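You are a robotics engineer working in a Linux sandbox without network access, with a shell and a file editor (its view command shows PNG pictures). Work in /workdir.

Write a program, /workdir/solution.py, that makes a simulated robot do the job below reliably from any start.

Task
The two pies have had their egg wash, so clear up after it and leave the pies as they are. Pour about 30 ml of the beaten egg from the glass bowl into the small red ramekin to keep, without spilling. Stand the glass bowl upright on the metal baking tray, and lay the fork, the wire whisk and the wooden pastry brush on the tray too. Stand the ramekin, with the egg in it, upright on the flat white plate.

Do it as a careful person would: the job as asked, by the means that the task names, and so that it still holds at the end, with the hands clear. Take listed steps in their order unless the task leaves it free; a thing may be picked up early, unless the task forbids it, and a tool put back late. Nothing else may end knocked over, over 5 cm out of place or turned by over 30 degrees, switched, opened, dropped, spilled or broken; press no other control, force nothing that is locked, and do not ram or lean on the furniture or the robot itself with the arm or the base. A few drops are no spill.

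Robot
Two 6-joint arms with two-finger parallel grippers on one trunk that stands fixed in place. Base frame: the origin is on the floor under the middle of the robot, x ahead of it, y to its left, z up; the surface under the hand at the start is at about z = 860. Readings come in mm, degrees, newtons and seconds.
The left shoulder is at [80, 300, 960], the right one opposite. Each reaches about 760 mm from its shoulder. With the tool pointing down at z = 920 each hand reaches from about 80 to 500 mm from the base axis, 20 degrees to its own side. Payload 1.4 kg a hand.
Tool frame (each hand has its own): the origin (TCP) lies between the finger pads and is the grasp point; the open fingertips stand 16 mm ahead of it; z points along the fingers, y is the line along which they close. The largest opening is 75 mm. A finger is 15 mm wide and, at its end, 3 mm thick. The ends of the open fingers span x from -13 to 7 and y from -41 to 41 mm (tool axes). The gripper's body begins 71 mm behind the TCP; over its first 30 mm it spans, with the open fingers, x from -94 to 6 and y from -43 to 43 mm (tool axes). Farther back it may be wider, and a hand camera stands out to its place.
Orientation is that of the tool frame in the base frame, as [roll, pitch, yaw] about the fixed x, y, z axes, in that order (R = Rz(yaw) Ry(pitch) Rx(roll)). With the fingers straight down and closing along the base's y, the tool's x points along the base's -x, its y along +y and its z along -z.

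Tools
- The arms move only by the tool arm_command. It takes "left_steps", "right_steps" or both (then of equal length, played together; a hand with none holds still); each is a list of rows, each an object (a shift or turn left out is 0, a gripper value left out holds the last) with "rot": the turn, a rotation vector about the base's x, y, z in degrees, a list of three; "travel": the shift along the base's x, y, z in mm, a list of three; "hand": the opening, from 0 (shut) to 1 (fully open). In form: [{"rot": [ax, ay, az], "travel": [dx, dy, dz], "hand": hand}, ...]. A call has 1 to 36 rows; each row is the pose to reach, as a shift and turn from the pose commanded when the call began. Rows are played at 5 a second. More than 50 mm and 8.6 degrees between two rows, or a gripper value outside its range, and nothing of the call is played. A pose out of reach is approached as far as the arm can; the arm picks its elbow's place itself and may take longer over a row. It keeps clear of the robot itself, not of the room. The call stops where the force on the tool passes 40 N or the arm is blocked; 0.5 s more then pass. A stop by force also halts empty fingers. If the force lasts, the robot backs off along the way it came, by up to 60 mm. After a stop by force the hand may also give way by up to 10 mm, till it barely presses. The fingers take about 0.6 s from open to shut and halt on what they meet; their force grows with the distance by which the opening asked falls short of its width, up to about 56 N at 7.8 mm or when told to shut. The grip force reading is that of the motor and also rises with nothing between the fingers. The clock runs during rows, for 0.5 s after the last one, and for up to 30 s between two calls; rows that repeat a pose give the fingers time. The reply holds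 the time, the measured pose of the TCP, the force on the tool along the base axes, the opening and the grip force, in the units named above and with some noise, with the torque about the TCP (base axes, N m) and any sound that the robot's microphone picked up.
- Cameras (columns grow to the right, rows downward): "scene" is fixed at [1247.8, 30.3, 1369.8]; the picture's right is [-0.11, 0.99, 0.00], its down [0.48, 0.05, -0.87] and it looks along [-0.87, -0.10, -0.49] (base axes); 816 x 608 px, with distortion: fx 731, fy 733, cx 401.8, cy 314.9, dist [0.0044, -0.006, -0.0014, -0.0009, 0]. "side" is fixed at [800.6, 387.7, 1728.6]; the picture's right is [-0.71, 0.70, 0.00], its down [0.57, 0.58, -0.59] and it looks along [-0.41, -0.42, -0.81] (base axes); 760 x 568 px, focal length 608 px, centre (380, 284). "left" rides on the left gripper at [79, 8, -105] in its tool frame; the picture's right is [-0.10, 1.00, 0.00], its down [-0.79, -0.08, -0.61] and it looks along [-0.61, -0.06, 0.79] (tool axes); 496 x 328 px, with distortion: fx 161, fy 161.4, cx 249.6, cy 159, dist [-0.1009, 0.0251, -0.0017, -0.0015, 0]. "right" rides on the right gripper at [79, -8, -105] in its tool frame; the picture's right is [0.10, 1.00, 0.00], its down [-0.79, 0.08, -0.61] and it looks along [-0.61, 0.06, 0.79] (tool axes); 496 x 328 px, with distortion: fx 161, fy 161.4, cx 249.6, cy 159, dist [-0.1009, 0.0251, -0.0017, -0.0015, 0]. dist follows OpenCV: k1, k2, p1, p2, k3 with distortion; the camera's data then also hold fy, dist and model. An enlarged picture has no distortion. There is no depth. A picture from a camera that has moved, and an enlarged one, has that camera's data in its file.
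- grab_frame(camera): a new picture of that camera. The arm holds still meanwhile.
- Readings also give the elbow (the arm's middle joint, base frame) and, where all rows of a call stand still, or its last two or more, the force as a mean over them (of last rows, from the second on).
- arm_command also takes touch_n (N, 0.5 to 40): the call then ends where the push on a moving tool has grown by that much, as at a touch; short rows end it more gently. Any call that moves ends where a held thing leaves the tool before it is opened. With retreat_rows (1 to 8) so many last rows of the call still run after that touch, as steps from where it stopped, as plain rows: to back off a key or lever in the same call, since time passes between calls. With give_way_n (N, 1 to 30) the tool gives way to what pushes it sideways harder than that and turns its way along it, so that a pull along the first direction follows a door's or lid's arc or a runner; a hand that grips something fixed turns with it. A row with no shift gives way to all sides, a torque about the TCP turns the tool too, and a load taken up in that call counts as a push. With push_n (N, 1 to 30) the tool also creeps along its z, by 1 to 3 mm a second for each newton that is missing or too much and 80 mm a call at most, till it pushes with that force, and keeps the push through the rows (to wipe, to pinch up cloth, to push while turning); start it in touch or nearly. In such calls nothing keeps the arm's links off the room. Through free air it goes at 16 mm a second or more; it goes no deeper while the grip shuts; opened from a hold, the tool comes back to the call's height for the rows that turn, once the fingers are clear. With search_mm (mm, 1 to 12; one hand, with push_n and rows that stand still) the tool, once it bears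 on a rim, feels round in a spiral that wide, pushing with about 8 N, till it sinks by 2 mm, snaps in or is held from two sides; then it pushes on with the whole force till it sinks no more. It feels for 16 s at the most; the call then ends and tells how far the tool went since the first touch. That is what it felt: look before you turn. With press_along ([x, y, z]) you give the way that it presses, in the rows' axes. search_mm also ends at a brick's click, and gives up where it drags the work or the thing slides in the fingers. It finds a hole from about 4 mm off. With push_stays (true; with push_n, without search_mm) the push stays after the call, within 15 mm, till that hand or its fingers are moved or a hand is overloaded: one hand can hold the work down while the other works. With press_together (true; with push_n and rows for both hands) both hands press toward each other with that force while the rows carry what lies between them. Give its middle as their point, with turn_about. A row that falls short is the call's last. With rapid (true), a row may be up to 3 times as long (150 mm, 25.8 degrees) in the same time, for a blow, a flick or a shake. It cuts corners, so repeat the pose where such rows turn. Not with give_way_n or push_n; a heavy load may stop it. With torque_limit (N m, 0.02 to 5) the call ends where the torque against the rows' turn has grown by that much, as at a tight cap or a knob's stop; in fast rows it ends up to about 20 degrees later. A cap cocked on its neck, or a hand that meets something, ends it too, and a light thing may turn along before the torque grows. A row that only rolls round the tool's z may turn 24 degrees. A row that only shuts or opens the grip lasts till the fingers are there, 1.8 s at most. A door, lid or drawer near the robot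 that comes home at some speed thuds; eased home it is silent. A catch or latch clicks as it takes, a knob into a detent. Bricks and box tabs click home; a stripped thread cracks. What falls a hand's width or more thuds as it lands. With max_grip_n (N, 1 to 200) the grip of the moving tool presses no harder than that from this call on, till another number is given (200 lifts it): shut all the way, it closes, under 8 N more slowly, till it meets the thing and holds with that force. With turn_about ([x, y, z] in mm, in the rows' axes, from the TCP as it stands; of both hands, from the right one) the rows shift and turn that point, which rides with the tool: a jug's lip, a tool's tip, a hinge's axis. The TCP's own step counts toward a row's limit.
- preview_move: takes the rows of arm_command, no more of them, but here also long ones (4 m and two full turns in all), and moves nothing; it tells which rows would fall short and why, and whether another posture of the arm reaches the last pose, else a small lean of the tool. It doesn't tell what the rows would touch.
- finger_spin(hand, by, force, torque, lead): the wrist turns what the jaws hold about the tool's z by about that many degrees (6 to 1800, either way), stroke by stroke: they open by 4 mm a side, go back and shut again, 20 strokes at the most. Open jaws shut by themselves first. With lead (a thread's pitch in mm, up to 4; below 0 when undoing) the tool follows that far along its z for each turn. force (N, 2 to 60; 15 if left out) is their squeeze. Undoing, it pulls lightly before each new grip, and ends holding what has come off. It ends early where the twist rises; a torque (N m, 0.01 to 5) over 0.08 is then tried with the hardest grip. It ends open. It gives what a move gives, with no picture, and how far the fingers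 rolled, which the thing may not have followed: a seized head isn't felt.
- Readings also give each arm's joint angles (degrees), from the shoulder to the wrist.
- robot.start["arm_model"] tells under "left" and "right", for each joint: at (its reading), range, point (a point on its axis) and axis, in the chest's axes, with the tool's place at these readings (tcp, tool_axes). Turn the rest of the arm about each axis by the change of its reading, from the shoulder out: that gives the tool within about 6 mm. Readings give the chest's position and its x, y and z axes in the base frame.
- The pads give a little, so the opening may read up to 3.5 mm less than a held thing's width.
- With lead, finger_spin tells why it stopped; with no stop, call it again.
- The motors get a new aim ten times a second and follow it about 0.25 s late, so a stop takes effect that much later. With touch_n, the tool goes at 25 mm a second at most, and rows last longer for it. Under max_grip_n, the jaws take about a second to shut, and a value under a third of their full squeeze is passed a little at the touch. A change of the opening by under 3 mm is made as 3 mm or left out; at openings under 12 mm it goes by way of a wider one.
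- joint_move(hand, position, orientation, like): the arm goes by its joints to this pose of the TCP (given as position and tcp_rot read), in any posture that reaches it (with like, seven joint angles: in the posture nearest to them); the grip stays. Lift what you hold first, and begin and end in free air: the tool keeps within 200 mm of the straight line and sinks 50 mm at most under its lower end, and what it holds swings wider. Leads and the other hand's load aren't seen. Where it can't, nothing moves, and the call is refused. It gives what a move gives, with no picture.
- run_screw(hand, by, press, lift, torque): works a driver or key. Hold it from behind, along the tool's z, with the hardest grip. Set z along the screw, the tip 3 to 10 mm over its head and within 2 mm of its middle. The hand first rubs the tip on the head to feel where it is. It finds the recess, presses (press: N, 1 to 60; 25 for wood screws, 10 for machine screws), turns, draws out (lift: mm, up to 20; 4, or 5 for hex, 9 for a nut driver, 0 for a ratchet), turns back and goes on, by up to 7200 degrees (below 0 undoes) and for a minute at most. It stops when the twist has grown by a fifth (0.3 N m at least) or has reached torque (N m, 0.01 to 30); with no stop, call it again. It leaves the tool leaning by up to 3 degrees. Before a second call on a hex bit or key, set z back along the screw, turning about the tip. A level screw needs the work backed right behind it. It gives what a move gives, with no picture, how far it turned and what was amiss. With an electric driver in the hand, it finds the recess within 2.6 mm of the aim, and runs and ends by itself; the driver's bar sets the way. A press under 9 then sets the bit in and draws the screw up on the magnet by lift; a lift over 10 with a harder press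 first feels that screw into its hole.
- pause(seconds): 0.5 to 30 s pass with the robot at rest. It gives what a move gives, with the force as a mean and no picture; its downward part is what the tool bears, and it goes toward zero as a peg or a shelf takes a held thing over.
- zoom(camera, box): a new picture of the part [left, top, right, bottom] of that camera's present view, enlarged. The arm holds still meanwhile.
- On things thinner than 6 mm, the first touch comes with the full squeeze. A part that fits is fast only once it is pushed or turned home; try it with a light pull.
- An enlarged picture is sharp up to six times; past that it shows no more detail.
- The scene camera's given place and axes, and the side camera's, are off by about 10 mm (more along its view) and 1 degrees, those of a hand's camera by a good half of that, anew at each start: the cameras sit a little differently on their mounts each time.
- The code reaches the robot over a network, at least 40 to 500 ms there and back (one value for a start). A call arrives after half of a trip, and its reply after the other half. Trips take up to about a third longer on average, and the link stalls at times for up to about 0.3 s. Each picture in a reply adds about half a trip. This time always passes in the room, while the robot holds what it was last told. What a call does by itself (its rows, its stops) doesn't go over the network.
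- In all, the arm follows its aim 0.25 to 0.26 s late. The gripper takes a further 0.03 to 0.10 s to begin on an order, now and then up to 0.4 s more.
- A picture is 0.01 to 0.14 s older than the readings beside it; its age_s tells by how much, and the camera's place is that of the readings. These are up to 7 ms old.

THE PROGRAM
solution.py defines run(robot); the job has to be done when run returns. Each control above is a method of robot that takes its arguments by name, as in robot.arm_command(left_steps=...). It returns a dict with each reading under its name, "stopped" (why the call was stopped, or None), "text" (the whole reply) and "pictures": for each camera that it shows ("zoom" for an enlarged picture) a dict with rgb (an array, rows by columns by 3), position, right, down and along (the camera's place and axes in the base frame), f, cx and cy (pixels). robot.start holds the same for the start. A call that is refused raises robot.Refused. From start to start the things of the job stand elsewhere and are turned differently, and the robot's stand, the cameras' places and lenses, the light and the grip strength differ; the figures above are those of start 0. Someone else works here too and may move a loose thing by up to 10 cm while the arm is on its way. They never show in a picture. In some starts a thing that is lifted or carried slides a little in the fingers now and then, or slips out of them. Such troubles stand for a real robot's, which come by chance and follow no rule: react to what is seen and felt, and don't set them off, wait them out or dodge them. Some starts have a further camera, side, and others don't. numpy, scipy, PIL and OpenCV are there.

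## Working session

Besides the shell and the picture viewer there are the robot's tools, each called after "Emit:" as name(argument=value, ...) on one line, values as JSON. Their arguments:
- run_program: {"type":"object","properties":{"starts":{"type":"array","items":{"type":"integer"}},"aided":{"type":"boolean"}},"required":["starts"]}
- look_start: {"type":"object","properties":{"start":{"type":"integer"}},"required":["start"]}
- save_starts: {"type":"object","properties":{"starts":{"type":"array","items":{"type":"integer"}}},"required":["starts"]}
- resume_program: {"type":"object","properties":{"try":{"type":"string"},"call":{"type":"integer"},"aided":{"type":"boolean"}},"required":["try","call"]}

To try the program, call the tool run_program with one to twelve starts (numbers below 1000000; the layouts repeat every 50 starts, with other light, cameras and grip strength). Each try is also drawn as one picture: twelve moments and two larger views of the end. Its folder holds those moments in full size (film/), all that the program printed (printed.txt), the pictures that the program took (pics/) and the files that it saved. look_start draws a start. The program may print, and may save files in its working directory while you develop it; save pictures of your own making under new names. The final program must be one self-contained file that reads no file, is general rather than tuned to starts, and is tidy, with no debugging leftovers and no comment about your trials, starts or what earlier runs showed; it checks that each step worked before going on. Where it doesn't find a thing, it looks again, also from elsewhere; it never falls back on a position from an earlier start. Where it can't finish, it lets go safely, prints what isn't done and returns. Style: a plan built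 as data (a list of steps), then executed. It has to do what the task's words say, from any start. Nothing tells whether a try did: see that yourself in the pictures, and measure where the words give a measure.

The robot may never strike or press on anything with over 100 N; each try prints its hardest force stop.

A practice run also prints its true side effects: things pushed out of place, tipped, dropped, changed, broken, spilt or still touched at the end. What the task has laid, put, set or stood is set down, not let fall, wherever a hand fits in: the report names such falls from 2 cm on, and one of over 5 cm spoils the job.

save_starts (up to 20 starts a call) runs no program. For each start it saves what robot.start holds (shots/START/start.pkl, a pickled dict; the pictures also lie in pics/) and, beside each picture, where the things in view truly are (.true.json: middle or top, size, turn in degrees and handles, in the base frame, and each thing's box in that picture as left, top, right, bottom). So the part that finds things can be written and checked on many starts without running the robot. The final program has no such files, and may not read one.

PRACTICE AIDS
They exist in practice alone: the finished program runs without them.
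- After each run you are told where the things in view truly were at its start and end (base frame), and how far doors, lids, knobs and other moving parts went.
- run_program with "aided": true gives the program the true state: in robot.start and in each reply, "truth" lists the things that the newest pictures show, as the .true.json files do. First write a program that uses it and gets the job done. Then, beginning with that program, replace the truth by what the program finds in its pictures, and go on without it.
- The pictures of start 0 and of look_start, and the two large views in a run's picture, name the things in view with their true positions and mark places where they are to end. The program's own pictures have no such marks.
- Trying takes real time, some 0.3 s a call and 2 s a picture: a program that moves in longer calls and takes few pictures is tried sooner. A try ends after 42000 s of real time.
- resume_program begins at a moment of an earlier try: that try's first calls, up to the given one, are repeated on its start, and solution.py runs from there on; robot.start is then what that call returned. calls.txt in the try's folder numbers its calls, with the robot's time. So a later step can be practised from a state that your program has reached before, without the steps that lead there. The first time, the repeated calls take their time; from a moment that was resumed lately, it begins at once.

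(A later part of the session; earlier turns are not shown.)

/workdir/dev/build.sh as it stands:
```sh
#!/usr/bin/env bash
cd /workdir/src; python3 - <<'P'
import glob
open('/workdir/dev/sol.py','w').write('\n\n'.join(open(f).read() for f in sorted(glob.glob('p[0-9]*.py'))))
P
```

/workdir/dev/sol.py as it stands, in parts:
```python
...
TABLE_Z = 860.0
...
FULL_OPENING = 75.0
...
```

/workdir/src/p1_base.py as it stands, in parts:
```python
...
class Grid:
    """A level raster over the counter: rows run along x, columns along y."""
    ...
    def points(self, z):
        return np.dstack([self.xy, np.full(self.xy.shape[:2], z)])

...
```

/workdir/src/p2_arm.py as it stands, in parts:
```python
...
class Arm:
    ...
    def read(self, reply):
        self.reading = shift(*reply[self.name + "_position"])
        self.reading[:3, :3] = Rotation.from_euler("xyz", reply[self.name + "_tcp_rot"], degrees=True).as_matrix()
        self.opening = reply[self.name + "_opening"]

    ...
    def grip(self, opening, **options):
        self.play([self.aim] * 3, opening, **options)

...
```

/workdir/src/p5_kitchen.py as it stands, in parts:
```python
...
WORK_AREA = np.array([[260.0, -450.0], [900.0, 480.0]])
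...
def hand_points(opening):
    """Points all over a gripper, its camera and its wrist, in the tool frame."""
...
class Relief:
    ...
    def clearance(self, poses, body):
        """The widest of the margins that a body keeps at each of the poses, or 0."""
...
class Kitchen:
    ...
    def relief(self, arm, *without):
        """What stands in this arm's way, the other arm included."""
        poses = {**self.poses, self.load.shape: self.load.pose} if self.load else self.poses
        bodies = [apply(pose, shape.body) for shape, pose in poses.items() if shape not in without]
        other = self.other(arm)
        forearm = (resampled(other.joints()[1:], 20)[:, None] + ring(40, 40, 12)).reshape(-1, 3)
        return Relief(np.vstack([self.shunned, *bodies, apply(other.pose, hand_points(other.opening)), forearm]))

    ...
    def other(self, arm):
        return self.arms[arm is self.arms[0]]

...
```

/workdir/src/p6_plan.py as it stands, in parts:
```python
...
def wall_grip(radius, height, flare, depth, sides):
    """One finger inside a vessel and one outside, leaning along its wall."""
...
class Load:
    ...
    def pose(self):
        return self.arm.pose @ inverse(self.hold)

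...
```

```bash
cd /workdir && cat src/p5_kitchen.py src/p6_plan.py
```

```text
# ---------------------------------------------------------------------------------------------
# The kitchen: where things are, and how the hands get about among them
# ---------------------------------------------------------------------------------------------

WORK_AREA = np.array([[260.0, -450.0], [900.0, 480.0]])
NEAR_STRIP = 560.0
STRAY = 115.0
SURVEY_POSES = [(330, 300, 1000, 10, 0, 0), (330, 180, 1040, 17, 0, 0), (360, 100, 980, 8, 55, 0),
                (400, 200, 985, 12, 90, 15), (400, 220, 1070, 35, 0, -20), (480, 100, 1040, 35, 0, 20),
                (400, 60, 1020, 22, -40, 0), (560, 110, 1030, 42, 25, 0), (600, 130, 1000, 45, -50, 0),
                (280, 200, 1060, 22, 20, 10)]


def hand_points(opening):
    """Points all over a gripper, its camera and its wrist, in the tool frame."""
    fingers = [resampled(finger_points(opening, side)[chain], 9)
               for side in (-1, 1) for chain in ([5, 4, 3, 2], [0, 6], [1, 10, 7, 8], [3, 9])]
    palm = rounded_frame(52, 48, 8, -70, 14) - [43, 0, 0]
    camera = np.array(combinations([68, 84, 100], [-22, -7, 7, 22], [-98, -112, -126])).T
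    wrist = [ring(46, z, 12) - [44, 0, 0] for z in (-120, -160, -200)]
    return np.vstack([*fingers, palm, camera, *wrist])


def box_round(points, margin):
    """The corners of an upright box round the points."""
    low, high = points.min(0) - [margin, margin, 4], points.max(0) + [margin, margin, 4]
    return np.array(combinations(*zip(low, high))).T


class Relief:
    """The heights of everything that stands in the way."""

    MARGINS = (3, 6, 12, 18)
    GRID = Grid((0, -800), (1100, 800), 3.0)

    def __init__(self, points):
        heights = np.zeros(self.GRID.xy.shape[:2], np.float32)
        np.maximum.at(heights, self.cells(points), points[:, 2])
        discs = [cv2.getStructuringElement(cv2.MORPH_ELLIPSE, (2 * margin // 3 + 1,) * 2) for margin in self.MARGINS]
        self.layers = np.dstack([np.maximum(cv2.dilate(heights, disc) + margin, TABLE_Z - 3)
                                 for disc, margin in zip(discs, self.MARGINS)])

    def cells(self, points):
        cells = np.round((points[..., :2] - self.GRID.low) / self.GRID.step).astype(int)
        return tuple(np.moveaxis(np.clip(cells, 0, np.array(self.GRID.xy.shape[:2]) - 1), -1, 0))

    def clearance(self, poses, body):
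        """The widest of the margins that a body keeps at each of the poses, or 0."""
        kept = []
        for part in np.array_split(poses, len(poses) * len(body) // 300000 + 1):
            points = apply(part, body)
            kept.append((points[..., 2:] > self.layers[self.cells(points)]).all(-2).sum(-1))
        return np.take((0, *self.MARGINS), np.concatenate(kept))


class Kitchen:
    """The robot and what it knows of its counter."""

    def __init__(self, robot):
        self.robot = robot
        self.arms = [Arm(robot, "left"), Arm(robot, "right")]
        self.scene = SceneCamera(robot, self.arms)
        self.poses = {}
        self.shunned = np.zeros((0, 3))
        self.load = None

    # -- getting about

    def relief(self, arm, *without):
        """What stands in this arm's way, the other arm included."""
        poses = {**self.poses, self.load.shape: self.load.pose} if self.load else self.poses
        bodies = [apply(pose, shape.body) for shape, pose in poses.items() if shape not in without]
        other = self.other(arm)
        forearm = (resampled(other.joints()[1:], 20)[:, None] + ring(40, 40, 12)).reshape(-1, 3)
        return Relief(np.vstack([self.shunned, *bodies, apply(other.pose, hand_points(other.opening)), forearm]))

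    def ground(self, points):
        """The height of the counter, the tray or the plate under the points."""
        z = np.full(points.shape[:-1], TABLE_Z)
        if TRAY in self.poses:
            z += TRAY_FLOOR[2] * (np.abs(apply(inverse(self.poses[TRAY]), points)) < TRAY_FLOOR)[..., :2].all(-1)
        if PLATE in self.poses:
            z += np.interp(length((points - place(self.poses[PLATE]))[..., :2]), *zip(*PLATE_TOP), right=0)
        return z

    def other(self, arm):
        return self.arms[arm is self.arms[0]]

    def free_arms(self):
        return [self.other(self.load.arm)] if self.load else self.arms

    def travel(self, arm, goal, speed=45.0, spin=8.0, opening=None):
        """Go to a pose by the lowest way that clears everything; what is carried stays level."""
        start, body, relief = arm.goal, hand_points(max(arm.opening, opening or 0)), self.relief(arm)
        loaded = arm not in self.free_arms()
        if loaded:
            body, relief = np.vstack([body, self.load.body]), self.relief(arm, self.load.shape)
        ways = []
        for z in min(start[2, 3], goal[2, 3]) + np.arange(0, 170, 12):
            ends = [shift(z=max(z - pose[2, 3], 0)) @ pose for pose in (start, goal)]
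            across = np.array(arm.joint_way(*ends))
            across[:, 2, 3] = np.linspace(ends[0][2, 3], ends[1][2, 3], len(across) + 1)[1:]
            across = levelled(across, *ends) if loaded else across
            way = np.array([*straight(start, ends[0], 12, 5), *across, *straight(ends[1], goal, 12, 5)])
            if arm.room(way).min() > 0:
                ways.append((relief.clearance(across, body).min(), way))
                if ways[-1][0] >= 12:
                    break
        clearance, way = max(ways, key=lambda entry: entry[0], default=(0, None))
        if not clearance:
            raise Failure(f"the {arm.name} hand has no free way")
        if not arm.follow(way, speed, spin, opening=opening):
            raise Failure(f"the {arm.name} hand was stopped on its way")

    def park(self, arm):
        spot = arm.facing(190, arm.side * 380, 1060, 30)
        if length(place(arm.pose) - place(spot)) > 30:
            self.travel(arm, spot)

    # -- looking

    def calibrate(self):
        hand_views = [[], []]
        for arm in self.arms:
            arm.line(shift(z=max(TABLE_Z + 100 - arm.pose[2, 3], 0)) @ arm.pose, speed=15)
        for offset in (0, 35):
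            for arm, views in zip(self.arms, hand_views):
                for x, y, z, pitch, roll, tilt in SURVEY_POSES:
                    pose = arm.facing(x, (y - offset) * arm.side, z, pitch + offset / 5, roll * arm.side,
                                      tilt * arm.side)
                    arm.follow(arm.joint_way(arm.goal, pose), 45, 8, opening=FULL_OPENING)
                    views.append(arm.look())
                self.park(arm)
            scene_views = [self.scene.look(box_round(np.array([[x, y, TABLE_Z]]), 150))
                           for x, y in ((450, -300), (450, 0), (450, 300), (700, 100))]
            counts = Survey(self.arms, hand_views, self.scene, scene_views).solve()
            if min(part.sum() for part in np.split(counts, np.cumsum([len(v) for v in hand_views]))) > 30:
                return
        raise Failure("the cameras could not be calibrated")

    def vantage(self, arm, points, earlier):
        """A tool pose from which the camera sees the points from above, unlike in the earlier views."""
        x, y, z, pitch, roll = combinations(range(200, 601, 50), arm.side * np.arange(-50, 351, 50), (1000, 1040),
                                            range(0, 46, 9), range(-60, 61, 20))
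        tools = arm.facing(x, y, z, pitch, roll)
        tools = tools[arm.room(tools) > 5]
        tools = tools[self.relief(arm).clearance(tools, hand_points(FULL_OPENING + 50)) > 12]
        shown, rays = arm.sight(tools, points[::len(points) // 60 + 1])
        worth = (shown * unit(rays)[..., 2]).mean(1) * shown.mean(1)
        for view in earlier:
            worth *= np.clip(length(place(tools @ arm.mount) - place(view.pose)) / 110, 0, 1)
        return tools[worth.argmax()]

    def scan(self, arm, points, margin):
        """A sharp overhead view of the points and their surroundings, from where the hand is."""
        eye = place(arm.pose @ arm.camera_mount())
        cast = eye + (points - eye) * np.minimum((eye[2] - TABLE_Z) / np.maximum(eye[2] - points[:, 2:], 1), 2.5)
        low, high = cast[:, :2].min(0) - margin, cast[:, :2].max(0) + margin
        counts = np.ceil((high - low) / 190)
        tile = np.array(combinations(*[np.linspace(-0.04, 1.04, 7)] * 2)).T
        views = []
        for corner in zip(*combinations(*map(np.arange, counts))):
            patch = np.c_[low + (corner + tile) * (high - low) / counts, np.full(len(tile), TABLE_Z)]
            shown = arm.sight(arm.pose[None], patch)[0][0]
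            if shown.mean() > 0.1:
                views.append(arm.look(patch if shown.mean() > 0.5 else patch[shown]))
        return overhead(views or [arm.look()], low, high)

    def spots(self, shape, low, high):
        """Where a thing may lie between two corners of the work area."""
        spots = Grid(np.maximum(low, WORK_AREA[0]), np.minimum(high, WORK_AREA[1]), 5).points(TABLE_Z).reshape(-1, 3)
        if shape not in (TRAY, PLATE):
            spots[:, 2] = self.ground(spots)
        return spots

    def spots_near(self, shape, reach):
        centre = place(self.poses[shape])[:2]
        return self.spots(shape, centre - reach, centre + reach)

    def recognise(self, shape, views, spots):
        """Note the thing's pose if the views show it on one of the spots."""
        poses, merits = search(shape, views, spots)
        if merits[0] >= shape.enough:
            self.poses[shape] = poses[0]
        return merits[0] >= shape.enough

    def look_over(self, points, margin, earlier=()):
        """Take the nearest free hand to a good place and scan the points from there."""
        arm = min(self.free_arms(), key=lambda arm: length(points.mean(0) - arm.linkage.base))
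        if not self.load:
            self.park(self.other(arm))
        self.travel(arm, self.vantage(arm, points, earlier), opening=FULL_OPENING)
        return self.scan(arm, points, margin)

    def find(self, shape):
        """Look for a thing round where it was last seen, then all over, each time from two places."""
        (near, right), (far, left) = WORK_AREA
        regions = [self.spots_near(shape, STRAY)] if shape in self.poses else []
        regions += [self.spots(shape, (x0, y0), (x1, y1)) for x0, x1 in ((near, NEAR_STRIP), (NEAR_STRIP, far))
                    for y0, y1 in ((right, 20), (-20, left))]
        for spots in regions:
            views = [self.look_over(spots, shape.radius)]
            likeliest = search(shape, views, spots)[0][0]
            views.append(self.look_over(apply(likeliest, shape.body), 60, views))
            if any(self.recognise(shape, some, spots) for some in (views, views[1:])):
                return
        raise Failure(f"the {shape.name} was not found")

    def glance(self, shape):
        """Bring a thing's pose up to date by the scene camera. Returns how far it has moved."""
        before = self.poses[shape]
        for reach in (12, STRAY):
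            view = self.scene.look(box_round(apply(before, shape.body), reach))
            if self.recognise(shape, [view], self.spots_near(shape, reach)):
                break
        else:
            self.find(shape)
        return length(place(self.poses[shape]) - place(before))

    def take_stock(self):
        """Find all the things. Beside and behind the tray stand others, which the hands shun."""
        (near, right), (_, left) = WORK_AREA
        distant = self.scene.look()
        close = [self.look_over(Grid((near + 40, y0), (NEAR_STRIP - 40, y1), 20).points(TABLE_Z).reshape(-1, 3), 80)
                 for y0, y1 in ((-40, left - 100), (right + 60, 20))]
        for shape in (TRAY, PLATE, RAMEKIN, ROLLING_PIN):
            self.recognise(shape, [distant, *close], self.spots(shape, *WORK_AREA))
        if TRAY not in self.poses:
            self.find(TRAY)
        tray, cells = apply(self.poses[TRAY], TRAY.body), Relief.GRID.points(TABLE_Z).reshape(-1, 3)
        beside = (cells[:, 0] > tray[:, 0].min() + 25) & (cells[:, 1] < tray[:, 1].min() - 8)
        behind = (cells[:, 0] > tray[:, 0].max()) & (cells[:, 1] < tray[:, 1].max())
        self.shunned = np.vstack([cells[beside] + 180 * UP, cells[behind] + 50 * UP])
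        for shape in (BOWL, BRUSH, WHISK, FORK):
            self.recognise(shape, close, self.spots(shape, (near, right), (NEAR_STRIP, left)))
        for shape in (PLATE, RAMEKIN, BOWL, BRUSH, WHISK, FORK):
            if shape not in self.poses:
                self.find(shape)


def levelled(way, start, goal):
    """The poses of a way, tipped so that the vertical passes evenly through the tool from start to goal."""
    shares = np.linspace(0, 1, len(way) + 1)[1:, None]
    vertical = np.einsum("nij,nj->ni", way[:, :3, :3], unit(start[2, :3] * (1 - shares) + goal[2, :3] * shares))
    tips = unit(np.cross(vertical, UP)) * np.degrees(np.arccos(np.clip(vertical[:, 2:], -1, 1)))
    return np.array([nudged(pose, [0, 0, 0, *tip]) for pose, tip in zip(way, tips)])
# ---------------------------------------------------------------------------------------------
# Choosing how to hold a thing and where to set it down
# ---------------------------------------------------------------------------------------------

@dataclass
class Grip:
    """The ways to hold a thing."""

    holds: np.ndarray   # tool poses in the thing's frame
    costs: np.ndarray   # how awkward each of them is
    opening: float      # of the fingers as they come down
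    widths: tuple       # least and greatest opening with the thing between the fingers


def wall_grip(radius, height, flare, depth, sides):
    """One finger inside a vessel and one outside, leaning along its wall."""
    side, pitch = combinations(sides, range(30, 66, 5))
    ahead = depth * np.tan(np.radians(pitch)) / 2 - 5
    holds = (shift(0, side * radius, height) @ turn("x", -side * flare) @ shift(ahead, 0, -depth) @ turn("y", -pitch)
             @ FINGERS_DOWN @ shift(-2, 0, -FINGER_LEAD))
    return Grip(holds, ((pitch - 40) / 15) ** 2, 30, (1.5, 14))


def handle_grip(shape, point, opening, widths):
    """The fingers on both sides of a point of a handle, their tips just above the counter."""
    flip, pitch = combinations((0, 180), range(-20, 46, 13))
    x, _, z = apply(shape.rest, point)
    tools = shift(x, 0, z) @ turn("z", flip) @ turn("y", -pitch) @ FINGERS_DOWN @ shift(2, 0, z - FINGER_LEAD - 4)
    return Grip(inverse(shape.rest) @ off_the_ground(tools, opening, 0), (pitch / 35) ** 2, opening, widths)


def off_the_ground(tools, opening, ground):
    """The tool poses, raised where the fingers would reach into the ground."""
    lowest = apply(tools, np.vstack([finger_points(opening, side) for side in (-1, 1)]))[..., 2].min(-1)
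    return shift(z=np.maximum(ground + 0.5 - lowest, 0)) @ tools


def backed_off(tools, distance):
    """The tool poses drawn up and back along the fingers."""
    return shift(*np.moveaxis(distance * unit(UP - tools[..., :3, 2]), -1, 0)) @ tools


GRIPS = {BOWL: wall_grip(56, 54, 12, 22, [1]),
         RAMEKIN: wall_grip(42, 46, 0, 20, [1, -1]),
         FORK: handle_grip(FORK, [-30, 0, 8], 30, (2, 20)),
         WHISK: handle_grip(WHISK, [-55, 0, 0], 40, (14, 27)),
         BRUSH: handle_grip(BRUSH, [4, 0, 0], 32, (7, 23))}
HOVER = 70.0


@dataclass
class Load:
    """A thing in a hand."""

    shape: Shape
    arm: Arm
    hold: np.ndarray

    @property
    def pose(self):
        return self.arm.pose @ inverse(self.hold)

    @property
    def body(self):
        return apply(inverse(self.hold), self.shape.body)

    def felt(self):
        least, greatest = GRIPS[self.shape].widths
        return least < self.arm.opening < greatest


@dataclass
class Transfer:
    """A way to take a thing from its pose at the start to its pose at the end."""

    cost: float
    load: Load
    start: np.ndarray
    end: np.ndarray


def effort(arm, relief, tools, opening, leeway):
    """The cost of tool poses, from their room to the joints' limits and to other things."""
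    room = np.minimum(arm.room(tools), arm.room(backed_off(tools, leeway)))
    room = np.minimum(room, arm.room(shift(z=leeway / 2) @ tools) + 1)
    costs = np.where(room > 2, (np.maximum(14 - room, 0) / 7) ** 2, np.inf)
    costs[room > 2] += crowding(relief.clearance(tools[room > 2], hand_points(opening)))
    return costs


def crowding(clearance):
    return np.interp(clearance, (0, *Relief.MARGINS), (60, 6, 2, 0.5, 0))


def places_on_tray(kitchen, shape, arm):
    """Poses in which the thing lies wholly on the tray's floor, and their costs."""
    tray, upright = kitchen.poses[TRAY], shape.round_about == "z"
    x, y, yaw = combinations(np.arange(-168, 169, 14), np.arange(-98, 99, 14), np.arange(0, 360, 15))
    poses = shape.lying(x, y, yaw, TRAY_FLOOR[2])
    body = shape.body[::len(shape.body) // 300 + 1]
    poses = tray @ poses[(np.abs(apply(poses, body)) < TRAY_FLOOR - 2 * (not upright))[..., :2].all((1, 2))]
    costs = crowding(kitchen.relief(arm, shape).clearance(poses, body))
    poses, costs = poses[costs < 50], costs[costs < 50]
    if upright:
        return poses, costs + length(place(poses) - arm.linkage.base) / 15
    rolls = np.array([0, -15, 15, -30, 30])
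    return ((poses[:, None] @ turn("x", rolls)).reshape(-1, 4, 4),
            (costs[:, None] + (rolls / (25 if shape.round_about else 12)) ** 2).ravel())


def places_on_plate(kitchen, shape, arm):
    """Poses in which a vessel stands on the plate, from its middle toward the arm, and their costs."""
    centre = place(kitchen.poses[PLATE])
    off, yaw = combinations(np.arange(0, 53, 4), np.arange(0, 360, 10))
    foot = length(shape.body[shape.body[:, 2] < 1, :2]).max()
    outer, inner = (np.interp(np.abs(off + side * foot), *zip(*PLATE_TOP)) for side in (1, -1))
    poses = (shift(*centre) @ turn("z", heading(arm.linkage.base - centre)) @ shift(off, 0, (outer + inner) / 2)
             @ turn("y", -np.degrees((outer - inner) / (2 * foot))) @ turn("z", yaw))
    return poses, (off / 12) ** 2


def transfers(kitchen, shape, support):
    """The ways to get a thing onto the support, the cheapest first."""
    grip, found = GRIPS[shape], []
    held = kitchen.load if kitchen.load and kitchen.load.shape is shape else None
    for arm in [held.arm] if held else kitchen.arms:
        relief = kitchen.relief(arm, shape)
        ends, end_costs = (places_on_tray if support is TRAY else places_on_plate)(kitchen, shape, arm)
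        starts = kitchen.poses[shape] @ turn("z", np.arange(0, 360, 10 if shape.round_about == "z" else 360))
        for hold, hold_cost in [(held.hold, 0)] if held else zip(grip.holds, grip.costs):
            start_costs = np.zeros(1) if held else effort(arm, relief, starts @ hold, grip.opening, HOVER)
            if start_costs.min() < np.inf:
                tools = off_the_ground(ends @ hold, grip.opening, kitchen.ground(place(ends)))
                costs = hold_cost + start_costs.min() + end_costs + effort(arm, relief, tools, grip.opening, 40)
                found += [Transfer(costs[i], Load(shape, arm, hold), starts[start_costs.argmin()], ends[i])
                          for i in np.flatnonzero(costs < np.inf)]
    if not found:
        raise Failure(f"no hand reaches both the {shape.name} and a free place on the {support.name}")
    return sorted(found, key=lambda transfer: transfer.cost)


def claim(transfer):
    """Discs (x, y, radius) that cover a laid utensil and the fingers beside it."""
    body = transfer.load.shape.body
    along = np.linspace(body[:, 0].min() + 5, body[:, 0].max() - 5, 14)
    widths = [np.abs(body[np.abs(body[:, 0] - x) < 6, 1]).max() for x in along]
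    centres = apply(transfer.end, np.outer([*along, transfer.load.hold[0, 3]], [1, 0, 0]))
    return np.c_[centres[:, :2], [*widths, GRIPS[transfer.load.shape].opening / 2 + 6]]


def choose_transfer(kitchen, shape, support, later=()):
    """The best way to get a thing onto the support that leaves room for the utensils that come later."""
    if not later:
        return transfers(kitchen, shape, support)[0]
    choices = []
    for each in (shape, *later):
        ways = transfers(kitchen, each, support)
        ends, costs = np.array([way.end for way in ways]), np.array([way.cost for way in ways])
        choices.append([ways[i] for i in distinct(each, ends, -costs, 120, 22)])
    claims = [np.array([claim(way) for way in ways]) for ways in choices]
    picks = np.ix_(*[range(len(ways)) for ways in choices])
    total = sum(np.array([way.cost for way in ways])[pick] for ways, pick in zip(choices, picks))
    for i, j in itertools.combinations(range(len(choices)), 2):
        a, b = claims[i][:, None, :, None], claims[j][None, :, None]
        gaps = (length(a[..., :2] - b[..., :2]) - a[..., 2] - b[..., 2]).min((2, 3))
        total = total + crowding(gaps - 3)[picks[i], picks[j]]
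    return choices[0][np.unravel_index(total.argmin(), total.shape)[0]]
```

```bash
cd /workdir && cat src/p7_steps.py dev/devrun.py dev/exp_all.py solution.py; cat dev/harness.py; cat runs/011_start0/notes.txt | tail -40
```

```text
# ---------------------------------------------------------------------------------------------
# Picking up and setting down
# ---------------------------------------------------------------------------------------------

def pick_up(kitchen, shape, support, later=()):
    """Take a thing so that it can go onto the support. Returns the transfer that it has in mind."""
    grip = GRIPS[shape]
    for _ in range(5):
        for arm in kitchen.arms:
            kitchen.park(arm)
        transfer = choose_transfer(kitchen, shape, support, later)
        arm, hold, expected = transfer.load.arm, transfer.load.hold, kitchen.poses[shape]
        kitchen.travel(arm, backed_off(transfer.start @ hold, HOVER), opening=FULL_OPENING)
        arm.settle()
        view = kitchen.scan(arm, apply(expected, shape.body), 40)
        if not kitchen.recognise(shape, [view], kitchen.spots_near(shape, 50)):
            kitchen.find(shape)
        elif length(apply(kitchen.poses[shape], shape.body) - apply(expected, shape.body)).max() < 15:
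            break
    else:
        raise Failure(f"the {shape.name} could not be made out from close by")
    tool = kitchen.poses[shape] @ inverse(expected) @ transfer.start @ hold
    arm.line(backed_off(tool, HOVER - 15), speed=15, opening=grip.opening, keep_trim=True)
    arm.line(tool, speed=12, keep_trim=True)
    arm.settle(tries=3)
    arm.grip(0)
    kitchen.load = Load(shape, arm, hold)
    arm.line(shift(z=22) @ tool, speed=8)
    check_load(kitchen)
    return transfer


def check_load(kitchen):
    if not kitchen.load.felt():
        raise Failure(f"the {kitchen.load.shape.name} is not in the hand")


def set_down(kitchen, support, end):
    load = kitchen.load
    arm, grip = load.arm, GRIPS[load.shape]
    tool = off_the_ground(end @ load.hold, arm.opening + 6, kitchen.ground(place(end)))
    kitchen.travel(arm, shift(z=20) @ tool, speed=20, spin=6)
    check_load(kitchen)
    arm.settle()
    arm.line(shift(z=-1) @ tool, speed=6, keep_trim=True)
    arm.settle(tolerance=2, tries=2)
    arm.grip(arm.opening + 9)
    arm.line(off_the_ground(tool, grip.opening, kitchen.ground(place(end)) + 2), opening=grip.opening, keep_trim=True)
    kitchen.poses[load.shape], kitchen.load = end, None
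    arm.line(backed_off(tool, HOVER), speed=12)


def put(kitchen, shape, support, later=()):
    if kitchen.load:
        transfer = choose_transfer(kitchen, shape, support, later)
    else:
        transfer = pick_up(kitchen, shape, support, later)
    set_down(kitchen, support, transfer.end)


# ---------------------------------------------------------------------------------------------
# Pouring
# ---------------------------------------------------------------------------------------------

def pouring_pose(ramekin, yaw, tilt):
    """The bowl tilted away from the grip, with its lip low over the ramekin."""
    pose = turn("z", yaw) @ shift(0, -10) @ turn("x", tilt) @ shift(0, 57, -54)
    body = apply(pose, BOWL.body)
    needed = np.interp(length(body[:, :2]), (25, 35, 60, 80), (44, 54, 54, 25))
    return shift(*place(ramekin)) @ shift(z=(needed - body[:, 2]).max()) @ pose
"""dev-only instrumentation around sol"""
import sol,os,time
from sol import *; from harness import *
NAMES={BOWL:'glass bowl',RAMEKIN:'ramekin',PLATE:'side plate',TRAY:'baking tray',FORK:'fork',WHISK:'whisk',BRUSH:'pastry brush',ROLLING_PIN:'rolling pin'}
MID={BOWL:27.5,RAMEKIN:23,FORK:6}
K=[None];SAVE=[]
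def key(robot): return '/workdir/cache/%.1f_%.1f.pkl'%tuple(robot.start['pictures']['scene']['position'][:2])
_cal=Kitchen.calibrate
def calibrate(k):
    K[0]=k;f=key(k.robot)
    if os.path.exists(f) and not os.path.exists('/workdir/cache/OFF'):
        c=pickle.load(open(f,'rb'));k.scene.lens.pose=c[2]
        for a,x in zip(k.arms,c): a.calibration=x;a.line(shift(z=100)@a.pose,speed=15);k.park(a)
    else:
        _cal(k);pickle.dump([a.calibration for a in k.arms]+[k.scene.lens.pose],open(f,'wb'))
Kitchen.calibrate=calibrate
_solve=Survey.solve
def solve(s):
    c=_solve(s);note('survey',c);return c
Survey.solve=solve
def lite(v):
    v=copy.copy(v);v.rgb=np.clip(v.rgb+.5,0,255).astype(np.uint8) if v.rgb.dtype!=np.uint8 else v.rgb;v.clear=v.clear.copy();return v
_search=sol.search
def search(shape,views,spots):
    t=time.time();P,m=_search(shape,views,spots);tr=K[0].robot.true(NAMES[shape])
    note('search',shape.name,len(views),len(spots),m.round(2).tolist(),'' if m[0]>=shape.enough else 'LOW',place(P[0]),round(heading(P[0][:3,0])),'err',tr and (place(P[0])-tr['centre'])[:2],'%.0fs'%(time.time()-t))
    SAVE.append(('search',len(REC),shape.name,[lite(v) for v in views],spots[[0,-1]],P,m,tr));return P,m
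sol.search=search
def state(tag):
    k=K[0];l=k.load
    if l:
        tr=k.robot.true(NAMES[l.shape]);P=l.pose
        note('  ',tag,l.shape.name,'open',l.arm.opening,'lag',difference(l.arm.goal,l.arm.pose)[:3],'F',k.robot.last.get(l.arm.name+'_force'),'lean %.0f'%lean(P),
             tr and ('err',(apply(P,[0,0,MID.get(l.shape,0)])-tr['centre']).round().tolist(),'tilt',tr['tilt'],'z',tr['centre'][2]))
_play=Arm.play
def play(a,aims,opening=None,**o):
    r=_play(a,aims,opening,**o)
    if K[0] and K[0].load and K[0].load.arm is a and len(aims)>2: state('move%d'%len(aims))
    return r
Arm.play=play
_choose=sol.choose_transfer
def choose(k,shape,*a):
    t=time.time();r=_choose(k,shape,*a);T=r.end@r.load.hold
    note('choose',shape.name,r.load.arm.name,'cost %.1f'%r.cost,'lean %.0f/%.0f'%(180-lean(r.start@r.load.hold),180-lean(T)),'end',place(r.end),round(heading(r.end[:3,0])),'room %.0f'%r.load.arm.room(T),'%.0fs'%(time.time()-t));return r
sol.choose_transfer=choose
def go(robot,fn):
    SAVE.clear()
    try: wrap(robot,fn)
    finally: pickle.dump(SAVE,open('save.pkl','wb'))
from devrun import *
def main(robot):
    k=Kitchen(robot);k.calibrate();k.take_stock()
    side=View(robot.start['pictures']['side']) if 'side' in robot.start['pictures'] else None
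    sol.pick_up(k,BOWL,TRAY);l=k.load;a=l.arm;o=k.other(a);R=k.poses[RAMEKIN]
    yaw=heading(place(R)-a.linkage.base)+10
    def shots(tag):
        b=box_round(apply(l.pose,BOWL.body),8);r=box_round(apply(R,RAMEKIN.body),2)
        SAVE.append(('pour',tag,R,l.pose,[a.look(r),o.look(r),k.scene.look(r)],[a.look(b),o.look(b),k.scene.look(b)],robot.true('glass bowl'),robot.true('ramekin'),side and [take_picture(robot,'side',side,p) for p in (r,b)]))
    k.travel(a,pouring_pose(R,yaw,0)@l.hold,20,6)
    k.travel(o,k.vantage(o,apply(R,RAMEKIN.body),()));note('observer',place(o.pose))
    shots(0)
    for t in (30,39,43,47,51,55,59,63):
        a.follow([pouring_pose(R,yaw,x)@l.hold for x in np.linspace(0,t-8,12)],15,4)
        a.follow([pouring_pose(R,yaw,x)@l.hold for x in np.linspace(t-8,t,3)],15,1)
        k.scene.look(box_round(apply(R,RAMEKIN.body),15));a.settle();robot.pause(seconds=2);shots(t)
        a.follow([pouring_pose(R,yaw,x)@l.hold for x in np.linspace(t,0,12)],15,4)
        if t>40:
            a.line(shift(0,45)@a.goal,10);robot.pause(seconds=2);shots(-t);a.line(pouring_pose(R,yaw,0)@l.hold,10)
    k.park(o)
    put(k,BOWL,TRAY);put(k,FORK,TRAY,(WHISK,BRUSH));put(k,WHISK,TRAY,(BRUSH,));put(k,BRUSH,TRAY);put(k,RAMEKIN,PLATE)
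    for a in k.arms:k.park(a)
import sys; sys.path.insert(0,'/workdir/dev')
import devrun, exp_all as m
def run(robot): devrun.go(robot,m.main)
"""dev-only: records calls, replies and notes"""
import pickle,sys,time,traceback,numpy as np,cv2
np.set_printoptions(suppress=True,precision=1,linewidth=200)
REC=[];NOTE=[]
def note(*a): NOTE.append(f'[{len(REC)}] '+' '.join(str(x) for x in a))
def slim(r):
    r=dict(r)
    r['pictures']={k:dict(p,rgb=cv2.imencode('.png',p['rgb'])[1]) for k,p in (r.get('pictures') or {}).items()}
    return r
def fat(r):
    r=dict(r)
    r['pictures']={k:dict(p,rgb=cv2.imdecode(p['rgb'],1)) for k,p in (r.get('pictures') or {}).items()}
    return r
class Rec:
    def __init__(s,robot): s.r=robot;s.start=robot.start;s.Refused=robot.Refused;s.last=robot.start
    def __getattr__(s,n):
        def f(**kw):
            r=getattr(s.r,n)(**kw); REC.append((n,kw,slim(r))); s.last=r
            if r.get('stopped') or 'out of reach' in r['text'] or 'sound' in r['text'] or 'heard' in r['text']:
                note('!!',n,r.get('stopped'),[l for l in r['text'].split('\n') if 'reach' in l or 'sound' in l or 'heard' in l])
            return r
        return f
    def true(s,name):
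        for t in s.last.get('truth') or []:
            if t['name']==name: return t
def wrap(robot,fn):
    REC.clear();NOTE.clear()
    try: fn(Rec(robot))
    except Exception: 
        note(traceback.format_exc()); print(traceback.format_exc()[-700:])
    finally:
        pickle.dump((slim(robot.start),REC),open('rec.pkl','wb')); open('notes.txt','w').write('\n'.join(NOTE)+'\n')
class Replay:
    class Refused(Exception): pass
        st,s.rec=pickle.load(open(path+'/rec.pkl','rb')); s.start=fat(st); s.i=0; s.last=s.start
    def __getattr__(s,n):
        def f(**kw):
            m,k,r=s.rec[s.i]; s.i+=1
            assert m==n and k.get('camera')==kw.get('camera'),('replay diverged',s.i,m,n)
            s.last=r
            return fat(r)
        return f
    true=Rec.true
[20] search baking tray 3 23808 [0.55, 0.54, 0.44]  [ 575.7 -143.6  860. ] 90 err [-4.3  6.4] 16s
[20] search plate 3 23808 [0.68, 0.33, 0.28]  [695.3 167.9 860. ] 0 err [-4.7  7.9] 1s
[20] search ramekin 3 23808 [0.61, 0.18, 0.18]  [524.5 126.  860. ] 0 err [-5.5  6. ] 2s
[20] search rolling pin 3 23808 [0.48, 0.48, 0.46]  [597.6 338.4 881. ] -14 err None 14s
[20] search glass bowl 2 11160 [0.62, 0.26, 0.21]  [415.6 222.8 860. ] 0 err [-5.4  5.8] 1s
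[20] search pastry brush 2 11160 [0.81, 0.57, 0.53]  [315.4 107.8 868.6] -86 err [-5.6  6.8] 5s
[20] search whisk 2 11160 [0.57, 0.43, 0.36]  [ 387.4 -142.4  879.6] 91 err [-2.6  7.6] 6s
[20] search fork 2 11160 [0.71, 0.57, 0.56]  [ 316.3 -118.9  860. ] 82 err [-3.7  8.1] 4s
[21] choose glass bowl right cost 31.5 lean 41/41 end [ 520.6 -256.   864. ] -30 room 27 1s
[27] search glass bowl 1 400 [0.44]  [413.9 220.9 860. ] 0 err [-7.1  3.9] 0s
[34]    move6 glass bowl open 4.9 lag [ -3.5  -8.4 -14.5] F [-3.5, -6.8, -4.1] lean 3 ('err', [-1.0, 6.0, -3.0], 'tilt', 3, 'z', 897.0)
[35]    move9 glass bowl open 4.9 lag [-8.4 -0.7 -7.8] F [-5.3, -7.5, -4.1] lean 2 ('err', [3.0, 5.0, -2.0], 'tilt', 3, 'z', 935.0)
[36] !! arm_command None ['left hand out of reach, approached as far as the arm can: row 17 (row 17: the arm would meet the other arm; short by 21.0 mm and 3.0 degrees)']
[36] Traceback (most recent call last):
  File "/workdir/dev/harness.py", line 28, in wrap
    try: fn(Rec(robot))
         ~~^^^^^^^^^^^^
  File "/workdir/dev/exp_all.py", line 11, in main
    k.travel(o,k.vantage(o,apply(R,RAMEKIN.body),()));note('observer',place(o.pose))
    ~~~~~~~~^^^^^^^^^^^^^^^^^^^^^^^^^^^^^^^^^^^^^^^^^
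  File "/workdir/dev/sol.py", line 980, in travel
    raise Failure(f"the {arm.name} hand was stopped on its way")
sol.Failure: the left hand was stopped on its way
```

View /workdir/start0/pics/000_scene.png

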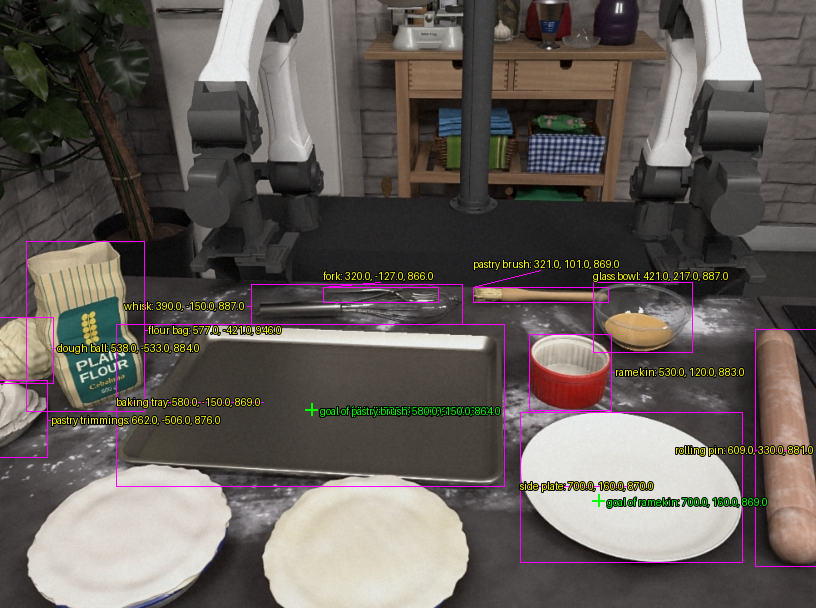

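```bash
cd /workdir && python3 - <<'P'
import re
def sub(f,a,b):
    s=open(f).read(); assert a in s,(f,a); open(f,'w').write(s.replace(a,b))
f='src/p5_kitchen.py'
sub(f,"""        spots = Grid(np.maximum(low, WORK_AREA[0]), np.minimum(high, WORK_AREA[1]), 5).points(TABLE_Z).reshape(-1, 3)
""","""        grid = Grid(np.maximum(low, WORK_AREA[0]), np.minimum(high, WORK_AREA[1]), shape.search_step)
        spots = grid.points(TABLE_Z).reshape(-1, 3)
""")
sub(f,"""        tools = tools[self.relief(arm).clearance(tools, hand_points(FULL_OPENING + 50)) > 12]
""","""        tools = tools[self.relief(arm).clearance(tools, hand_points(FULL_OPENING + 50)) > 12]
        tools = tools[arm.side * (tools[:, 1, 3] - self.other(arm).pose[1, 3]) > HANDS_APART]
""")
sub(f,"STRAY = 115.0\n","STRAY = 115.0\nHANDS_APART = 200.0\n")
f='src/p6_plan.py'
sub(f,"""    widths: tuple       # least and greatest opening with the thing between the fingers
""","""    widths: tuple       # least and greatest opening with the thing between the fingers
    hands: tuple = ("left", "right")
""")
sub(f,"def wall_grip(radius, height, flare, depth, sides):","def wall_grip(radius, height, flare, depth, sides, hands):")
sub(f,"30, (1.5, 14))","30, (1.5, 14), hands)")
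sub(f,"wall_grip(56, 54, 12, 22, [1])",'wall_grip(56, 54, 12, 22, [1], ("left",))')
sub(f,"wall_grip(42, 46, 0, 20, [1, -1])",'wall_grip(42, 46, 0, 20, [1, -1], ("left", "right"))')
sub(f,"for arm in [held.arm] if held else kitchen.arms:","for arm in [held.arm] if held else [arm for arm in kitchen.arms if arm.name in grip.hands]:")
P
bash dev/build.sh
```

```text
(no output)
```

Emit:
run_program(starts=[0], aided=true)

```text
start 0: the program ran to its end; ended at 361 s after 289 calls; force stops 0; side effects: none; picture: runs/012_start0/film.png
truly, at the start (base frame, mm): glass bowl middle [421.0, 217.0, 887.0], turned 90.0 degrees; ramekin middle [530.0, 120.0, 883.0], turned 90.0 degrees; baking sheet top [580.0, -150.0, 864.0], turned 90.0 degrees; fork middle [320.0, -127.0, 866.0], turned 83.0 degrees; whisk middle [390.0, -150.0, 887.0], turned 90.0 degrees; pastry brush middle [321.0, 101.0, 869.0], turned -87.0 degrees; side plate middle [700.0, 160.0, 870.0], turned 90.0 degrees; flour bag middle [577.0, -421.0, 946.0], turned 134.0 degrees; rolling pin middle [609.0, 330.0, 881.0], turned -15.0 degrees; baking tray middle [580.0, -150.0, 869.0], turned 90.0 degrees; dough ball middle [538.0, -533.0, 884.0]; pastry trimmings middle [662.0, -506.0, 876.0]
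truly, at the end (base frame, mm): glass bowl middle [523.0, -37.0, 891.0], turned 42.0 degrees; ramekin middle [532.0, 110.0, 883.0], turned 88.0 degrees; baking sheet top [580.0, -150.0, 864.0], turned 90.0 degrees; fork middle [589.0, -192.0, 870.0], turned 45.0 degrees; whisk middle [390.0, -150.0, 887.0], turned 90.0 degrees; pastry brush middle [321.0, 101.0, 869.0], turned -87.0 degrees; side plate middle [700.0, 160.0, 870.0], turned 90.0 degrees; baking tray middle [580.0, -150.0, 869.0], turned 90.0 degrees; flour bag middle [577.0, -421.0, 946.0], turned 134.0 degrees; meat pie middle [820.0, -270.0, 881.0], turned 90.0 degrees; meat pie middle [820.0, -70.0, 881.0], turned 90.0 degrees; pastry trimmings middle [662.0, -506.0, 876.0]; dough ball middle [538.0, -533.0, 884.0]; rolling pin middle [609.0, 330.0, 881.0], turned -15.0 degrees
truly, parts that move: hob power key slides from 0 (shut) to 2 (open) mm: -0 at the start, -0 to -0 on the way, -0 at the end
 File "/workdir/dev/exp_all.py", line 21, in main
    put(k,BOWL,TRAY);put(k,FORK,TRAY,(WHISK,BRUSH));put(k,WHISK,TRAY,(BRUSH,));put(k,BRUSH,TRAY);put(k,RAMEKIN,PLATE)
                                                    ~~~^^^^^^^^^^^^^^^^^^^^^^^
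  File "/workdir/dev/sol.py", line 1345, in put
    transfer = pick_up(kitchen, shape, support, later)
  File "/workdir/dev/sol.py", line 1298, in pick_up
    kitchen.park(arm)
    ~~~~~~~~~~~~^^^^^
  File "/workdir/dev/sol.py", line 986, in park
    self.travel(arm, spot)
    ~~~~~~~~~~~^^^^^^^^^^^
  File "/workdir/dev/sol.py", line 979, in travel
    raise Failure(f"the {arm.name} hand has no free way")
sol.Failure: the right hand has no free way
```

```bash
cd /workdir && cut -c1-210 runs/012_start0/notes.txt | tail -n +9
```

```text
[21] choose glass bowl left cost 38.9 lean 37/37 end [519.5 -31.3 864. ] -45 room 12 0s
[29] search glass bowl 1 420 [0.53]  [414.5 222.3 860. ] 0 err [-6.5  5.3] 0s
[36]    move6 glass bowl open 4.9 lag [ -7.7   0.8 -13.7] F [-0.6, 0.2, -4.3] lean 3 ('err', [-5.0, 3.0, 0.0], 'tilt', 3, 'z', 895.0)
[37]    move12 glass bowl open 4.9 lag [-6.2  5.4 -6.7] F [-5.6, 0.0, -2.5] lean 2 ('err', [-6.0, 3.0, -0.0], 'tilt', 2, 'z', 934.0)
[38] observer [ 498.8   -3.3 1043.4]
[47]    move9 glass bowl open 4.9 lag [-6.4  2.3 -8.4] F [-0.5, 1.6, -2.3] lean 22 ('err', [-6.0, 4.0, -1.0], 'tilt', 23, 'z', 941.0)
[48]    move11 glass bowl open 4.9 lag [-6.5  1.6 -7.9] F [-3.2, 2.0, -2.3] lean 30 ('err', [-5.0, 4.0, -2.0], 'tilt', 31, 'z', 944.0)
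[61]    move11 glass bowl open 4.9 lag [-4.5  2.5 -2.6] F [-0.2, -0.2, -0.9] lean 2 ('err', [-5.0, 6.0, -1.0], 'tilt', 3, 'z', 938.0)
[62]    move11 glass bowl open 4.9 lag [-7.   2.4 -8.8] F [-8.5, 3.5, -6.1] lean 31 ('err', [-6.0, 5.0, -2.0], 'tilt', 32, 'z', 943.0)
[63]    move11 glass bowl open 4.9 lag [-6.7  1.6 -8.7] F [-3.8, 2.1, -4.4] lean 39 ('err', [-5.0, 5.0, -2.0], 'tilt', 40, 'z', 945.0)
[78]    move13 glass bowl open 4.9 lag [-3.9  2.5 -5.9] F [3.5, -0.3, -0.4] lean 2 ('err', [-5.0, 6.0, 0.0], 'tilt', 3, 'z', 934.0)
[79]    move12 glass bowl open 4.9 lag [-6.4  1.5 -8.8] F [-6.3, 3.9, -4.8] lean 34 ('err', [-5.0, 4.0, -2.0], 'tilt', 35, 'z', 944.0)
[80]    move11 glass bowl open 4.9 lag [-5.6  1.8 -8.6] F [-4.6, 3.1, -3.5] lean 42 ('err', [-5.0, 5.0, -2.0], 'tilt', 43, 'z', 946.0)
[95]    move14 glass bowl open 4.9 lag [-4.5  3.3 -4.4] F [0.9, 0.1, -1.1] lean 2 ('err', [-5.0, 6.0, -0.0], 'tilt', 3, 'z', 936.0)
[96]    move8 glass bowl open 4.9 lag [-3.9  1.6 -6.1] F [-1.8, -0.9, -1.8] lean 2 ('err', [-5.0, 5.0, 0.0], 'tilt', 3, 'z', 934.0)
[106]    move8 glass bowl open 4.9 lag [-4.6  2.8 -6.2] F [3.1, 0.7, 0.0] lean 2 ('err', [-5.0, 3.0, 0.0], 'tilt', 2, 'z', 934.0)
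[107]    move13 glass bowl open 4.9 lag [-4.1  1.  -7. ] F [4.7, -1.7, 0.5] lean 38 ('err', [-5.0, 5.0, -1.0], 'tilt', 40, 'z', 946.0)
[108]    move11 glass bowl open 4.9 lag [-3.7  0.4 -7.4] F [-2.2, 1.8, -1.9] lean 46 ('err', [-5.0, 5.0, -2.0], 'tilt', 47, 'z', 948.0)
[123]    move15 glass bowl open 4.9 lag [-4.8  2.1 -2.5] F [1.4, -0.7, 0.5] lean 2 ('err', [-5.0, 6.0, -0.0], 'tilt', 3, 'z', 938.0)
[124]    move8 glass bowl open 4.9 lag [-5.1  0.9 -6. ] F [-3.8, -1.2, -3.0] lean 2 ('err', [-5.0, 5.0, 0.0], 'tilt', 3, 'z', 934.0)
[134]    move8 glass bowl open 4.9 lag [-6.3  3.3 -6. ] F [1.0, 0.7, 0.0] lean 2 ('err', [-5.0, 3.0, 1.0], 'tilt', 3, 'z', 934.0)
[135]    move14 glass bowl open 4.9 lag [-5.1  0.9 -6.9] F [-6.2, 4.3, -5.3] lean 42 ('err', [-5.0, 5.0, -1.0], 'tilt', 44, 'z', 947.0)
[136]    move11 glass bowl open 4.9 lag [-4.3  1.  -6.3] F [-2.0, 2.2, -2.1] lean 50 ('err', [-5.0, 5.0, -2.0], 'tilt', 51, 'z', 950.0)
[151]    move16 glass bowl open 4.6 lag [-3.9  2.7 -4. ] F [2.3, 0.2, 0.1] lean 2 ('err', [-4.0, 5.0, 0.0], 'tilt', 3, 'z', 936.0)
[152]    move8 glass bowl open 4.6 lag [-4.1  1.4 -5.9] F [1.5, -1.0, -1.0] lean 2 ('err', [-5.0, 6.0, 1.0], 'tilt', 2, 'z', 934.0)
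[162]    move8 glass bowl open 4.6 lag [-5.7  2.9 -6.1] F [-0.3, 1.4, -0.8] lean 2 ('err', [-5.0, 3.0, 1.0], 'tilt', 3, 'z', 934.0)
[163]    move15 glass bowl open 4.6 lag [-3.1 -0.9 -7.2] F [5.1, -2.4, 0.4] lean 46 ('err', [-6.0, 5.0, -1.0], 'tilt', 48, 'z', 948.0)
[164]    move11 glass bowl open 4.6 lag [-4.2 -1.  -7.8] F [-3.4, 2.5, -2.6] lean 54 ('err', [-5.0, 5.0, -2.0], 'tilt', 55, 'z', 949.0)
[177]    move17 glass bowl open 4.6 lag [-4.6  1.2 -2.6] F [-3.8, 0.2, -1.6] lean 2 ('err', [-5.0, 6.0, 0.0], 'tilt', 3, 'z', 937.0)
[178]    move8 glass bowl open 4.6 lag [-5.1  1.2 -6.2] F [-6.2, -0.5, -2.8] lean 2 ('err', [-5.0, 6.0, 1.0], 'tilt', 2, 'z', 934.0)
[188]    move8 glass bowl open 4.6 lag [-6.6  2.9 -6. ] F [-1.7, 1.3, -1.8] lean 2 ('err', [-6.0, 3.0, -0.0], 'tilt', 2, 'z', 935.0)
[189]    move16 glass bowl open 4.6 lag [-3.2  0.8 -6.9] F [-4.8, 4.0, -2.6] lean 50 ('err', [-5.0, 5.0, -2.0], 'tilt', 51, 'z', 950.0)
[190]    move11 glass bowl open 4.6 lag [-2.2  1.9 -7.7] F [-4.5, 3.4, -3.8] lean 56 ('err', [-5.0, 6.0, -3.0], 'tilt', 58, 'z', 951.0)
[192] !! arm_command None ['left hand out of reach, approached as far as the arm can: row 1 (row 1: the arm would meet the other arm; short by 6.0 mm and 2.0 degrees)']
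[202] !! arm_command None ['left hand out of reach, approached as far as the arm can: row 2 (row 2: the arm would meet the other arm; short by 7.0 mm and 3.0 degrees)']
[202]    move19 glass bowl open 4.6 lag [0. 0. 0.] F [-4.6, 3.6, -3.1] lean 56 ('err', [-5.0, 6.0, -3.0], 'tilt', 58, 'z', 951.0)
[203]    move8 glass bowl open 4.6 lag [ 0.6 -2.3 -5.7] F [5.2, -4.3, -0.6] lean 57 ('err', [-4.0, 9.0, -2.0], 'tilt', 59, 'z', 944.0)
[213]    move12 glass bowl open 4.6 lag [-2.4  1.3  3.1] F [4.8, -0.8, 1.3] lean 2 ('err', [-5.0, 6.0, 0.0], 'tilt', 4, 'z', 942.0)
[214]    move17 glass bowl open 4.6 lag [-0.9  0.8  0.3] F [-5.9, 4.8, -3.5] lean 55 ('err', [-5.0, 6.0, -3.0], 'tilt', 56, 'z', 958.0)
[215] !! arm_command None ['left hand out of reach, approached as far as the arm can: row 7 (row 7: the arm would meet the other arm; short by 4.0 mm and 3.0 degrees)']
[215]    move11 glass bowl open 4.6 lag [0. 0. 0.] F [-5.1, 2.7, -3.4] lean 58 ('err', [-5.0, 6.0, -2.0], 'tilt', 59, 'z', 959.0)
[226] !! arm_command None ['left hand out of reach, approached as far as the arm can: row 2 (row 2: the arm would meet the other arm; short by 5.0 mm and 3.0 degrees)']
[226]    move20 glass bowl open 4.6 lag [0. 0. 0.] F [-4.1, 3.0, -3.3] lean 58 ('err', [-5.0, 6.0, -2.0], 'tilt', 59, 'z', 959.0)
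[227]    move8 glass bowl open 4.6 lag [ 1.7 -3.2 -5.5] F [5.9, -3.7, 1.2] lean 59 ('err', [-5.0, 9.0, -1.0], 'tilt', 60, 'z', 952.0)
[237]    move12 glass bowl open 4.6 lag [-1.4  1.7  3.7] F [2.4, -0.9, 1.6] lean 2 ('err', [-4.0, 6.0, 0.0], 'tilt', 4, 'z', 943.0)
[238] choose glass bowl left cost 38.7 lean 37/37 end [519.5 -31.3 864. ] -45 room 12 0s
[239]    move16 glass bowl open 4.6 lag [ -1.5   2.5 -14.6] F [2.6, -2.2, -2.1] lean 3 ('err', [-2.0, 6.0, 1.0], 'tilt', 3, 'z', 895.0)
[243]    move7 glass bowl open 4.6 lag [ 0.1 -1.1  3.1] F [15.4, -6.6, 1.0] lean 0 ('err', [-4.0, 6.0, 1.0], 'tilt', 2, 'z', 892.0)
[246]    move3 glass bowl open 13.8 lag [-0.5 -0.6  2.5] F [3.2, -1.8, -0.3] lean 0 ('err', [-4.0, 5.0, 2.0], 'tilt', 0, 'z', 891.0)
[249] choose fork right cost 0.3 lean 19/19 end [ 590.  -185.1  864. ] 45 room 18 2s
[256] search fork 1 400 [0.43, 0.43, 0.41] LOW [ 314.1 -118.8  860. ] -97 err [-5.9  8.2] 0s
[263] search fork 1 1610 [0.79, 0.55, 0.5]  [ 316.1 -118.7  860. ] 83 err [-3.9  8.3] 0s
[266] search fork 2 1610 [0.77, 0.51, 0.47]  [ 316.1 -118.2  860. ] 83 err [-3.9  8.8] 1s
[267] choose fork right cost 0.3 lean 19/19 end [ 590.  -185.1  864. ] 45 room 18 3s
[272] search fork 1 400 [0.68, 0.49, 0.39]  [ 315.8 -119.6  860. ] 83 err [-4.2  7.4] 0s
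[278]    move6 fork open 13.0 lag [-2.5 -1.2 -5.7] F [-1.5, -0.1, -3.1] lean 1 ('err', [-4.0, 8.0, -0.0], 'tilt', 1, 'z', 882.0)
[279]    move22 fork open 13.0 lag [-0.4  2.3 -1. ] F [4.4, 0.9, 0.5] lean 1 ('err', [3.0, 5.0, 2.0], 'tilt', 1, 'z', 887.0)
[284]    move7 fork open 13.0 lag [-0.5  0.7  4. ] F [10.7, 2.8, 0.4] lean 0 ('err', [2.0, 7.0, 1.0], 'tilt', 0, 'z', 872.0)
[287]    move3 fork open 21.9 lag [0.4 0.2 1.6] F [4.8, 1.9, 1.5] lean 0 ('err', [1.0, 7.0, 1.0], 'tilt', 0, 'z', 870.0)
[289] Traceback (most recent call last):
  File "/workdir/dev/harness.py", line 28, in wrap
    try: fn(Rec(robot))
         ~~^^^^^^^^^^^^
  File "/workdir/dev/exp_all.py", line 21, in main
    put(k,BOWL,TRAY);put(k,FORK,TRAY,(WHISK,BRUSH));put(k,WHISK,TRAY,(BRUSH,));put(k,BRUSH,TRAY);put(k,RAMEKIN,PLATE)
                                                    ~~~^^^^^^^^^^^^^^^^^^^^^^^
  File "/workdir/dev/sol.py", line 1345, in put
    transfer = pick_up(kitchen, shape, support, later)
  File "/workdir/dev/sol.py", line 1298, in pick_up
    kitchen.park(arm)
    ~~~~~~~~~~~~^^^^^
  File "/workdir/dev/sol.py", line 986, in park
    self.travel(arm, spot)
    ~~~~~~~~~~~^^^^^^^^^^^
  File "/workdir/dev/sol.py", line 979, in travel
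    raise Failure(f"the {arm.name} hand has no free way")
sol.Failure: the right hand has no free way
```

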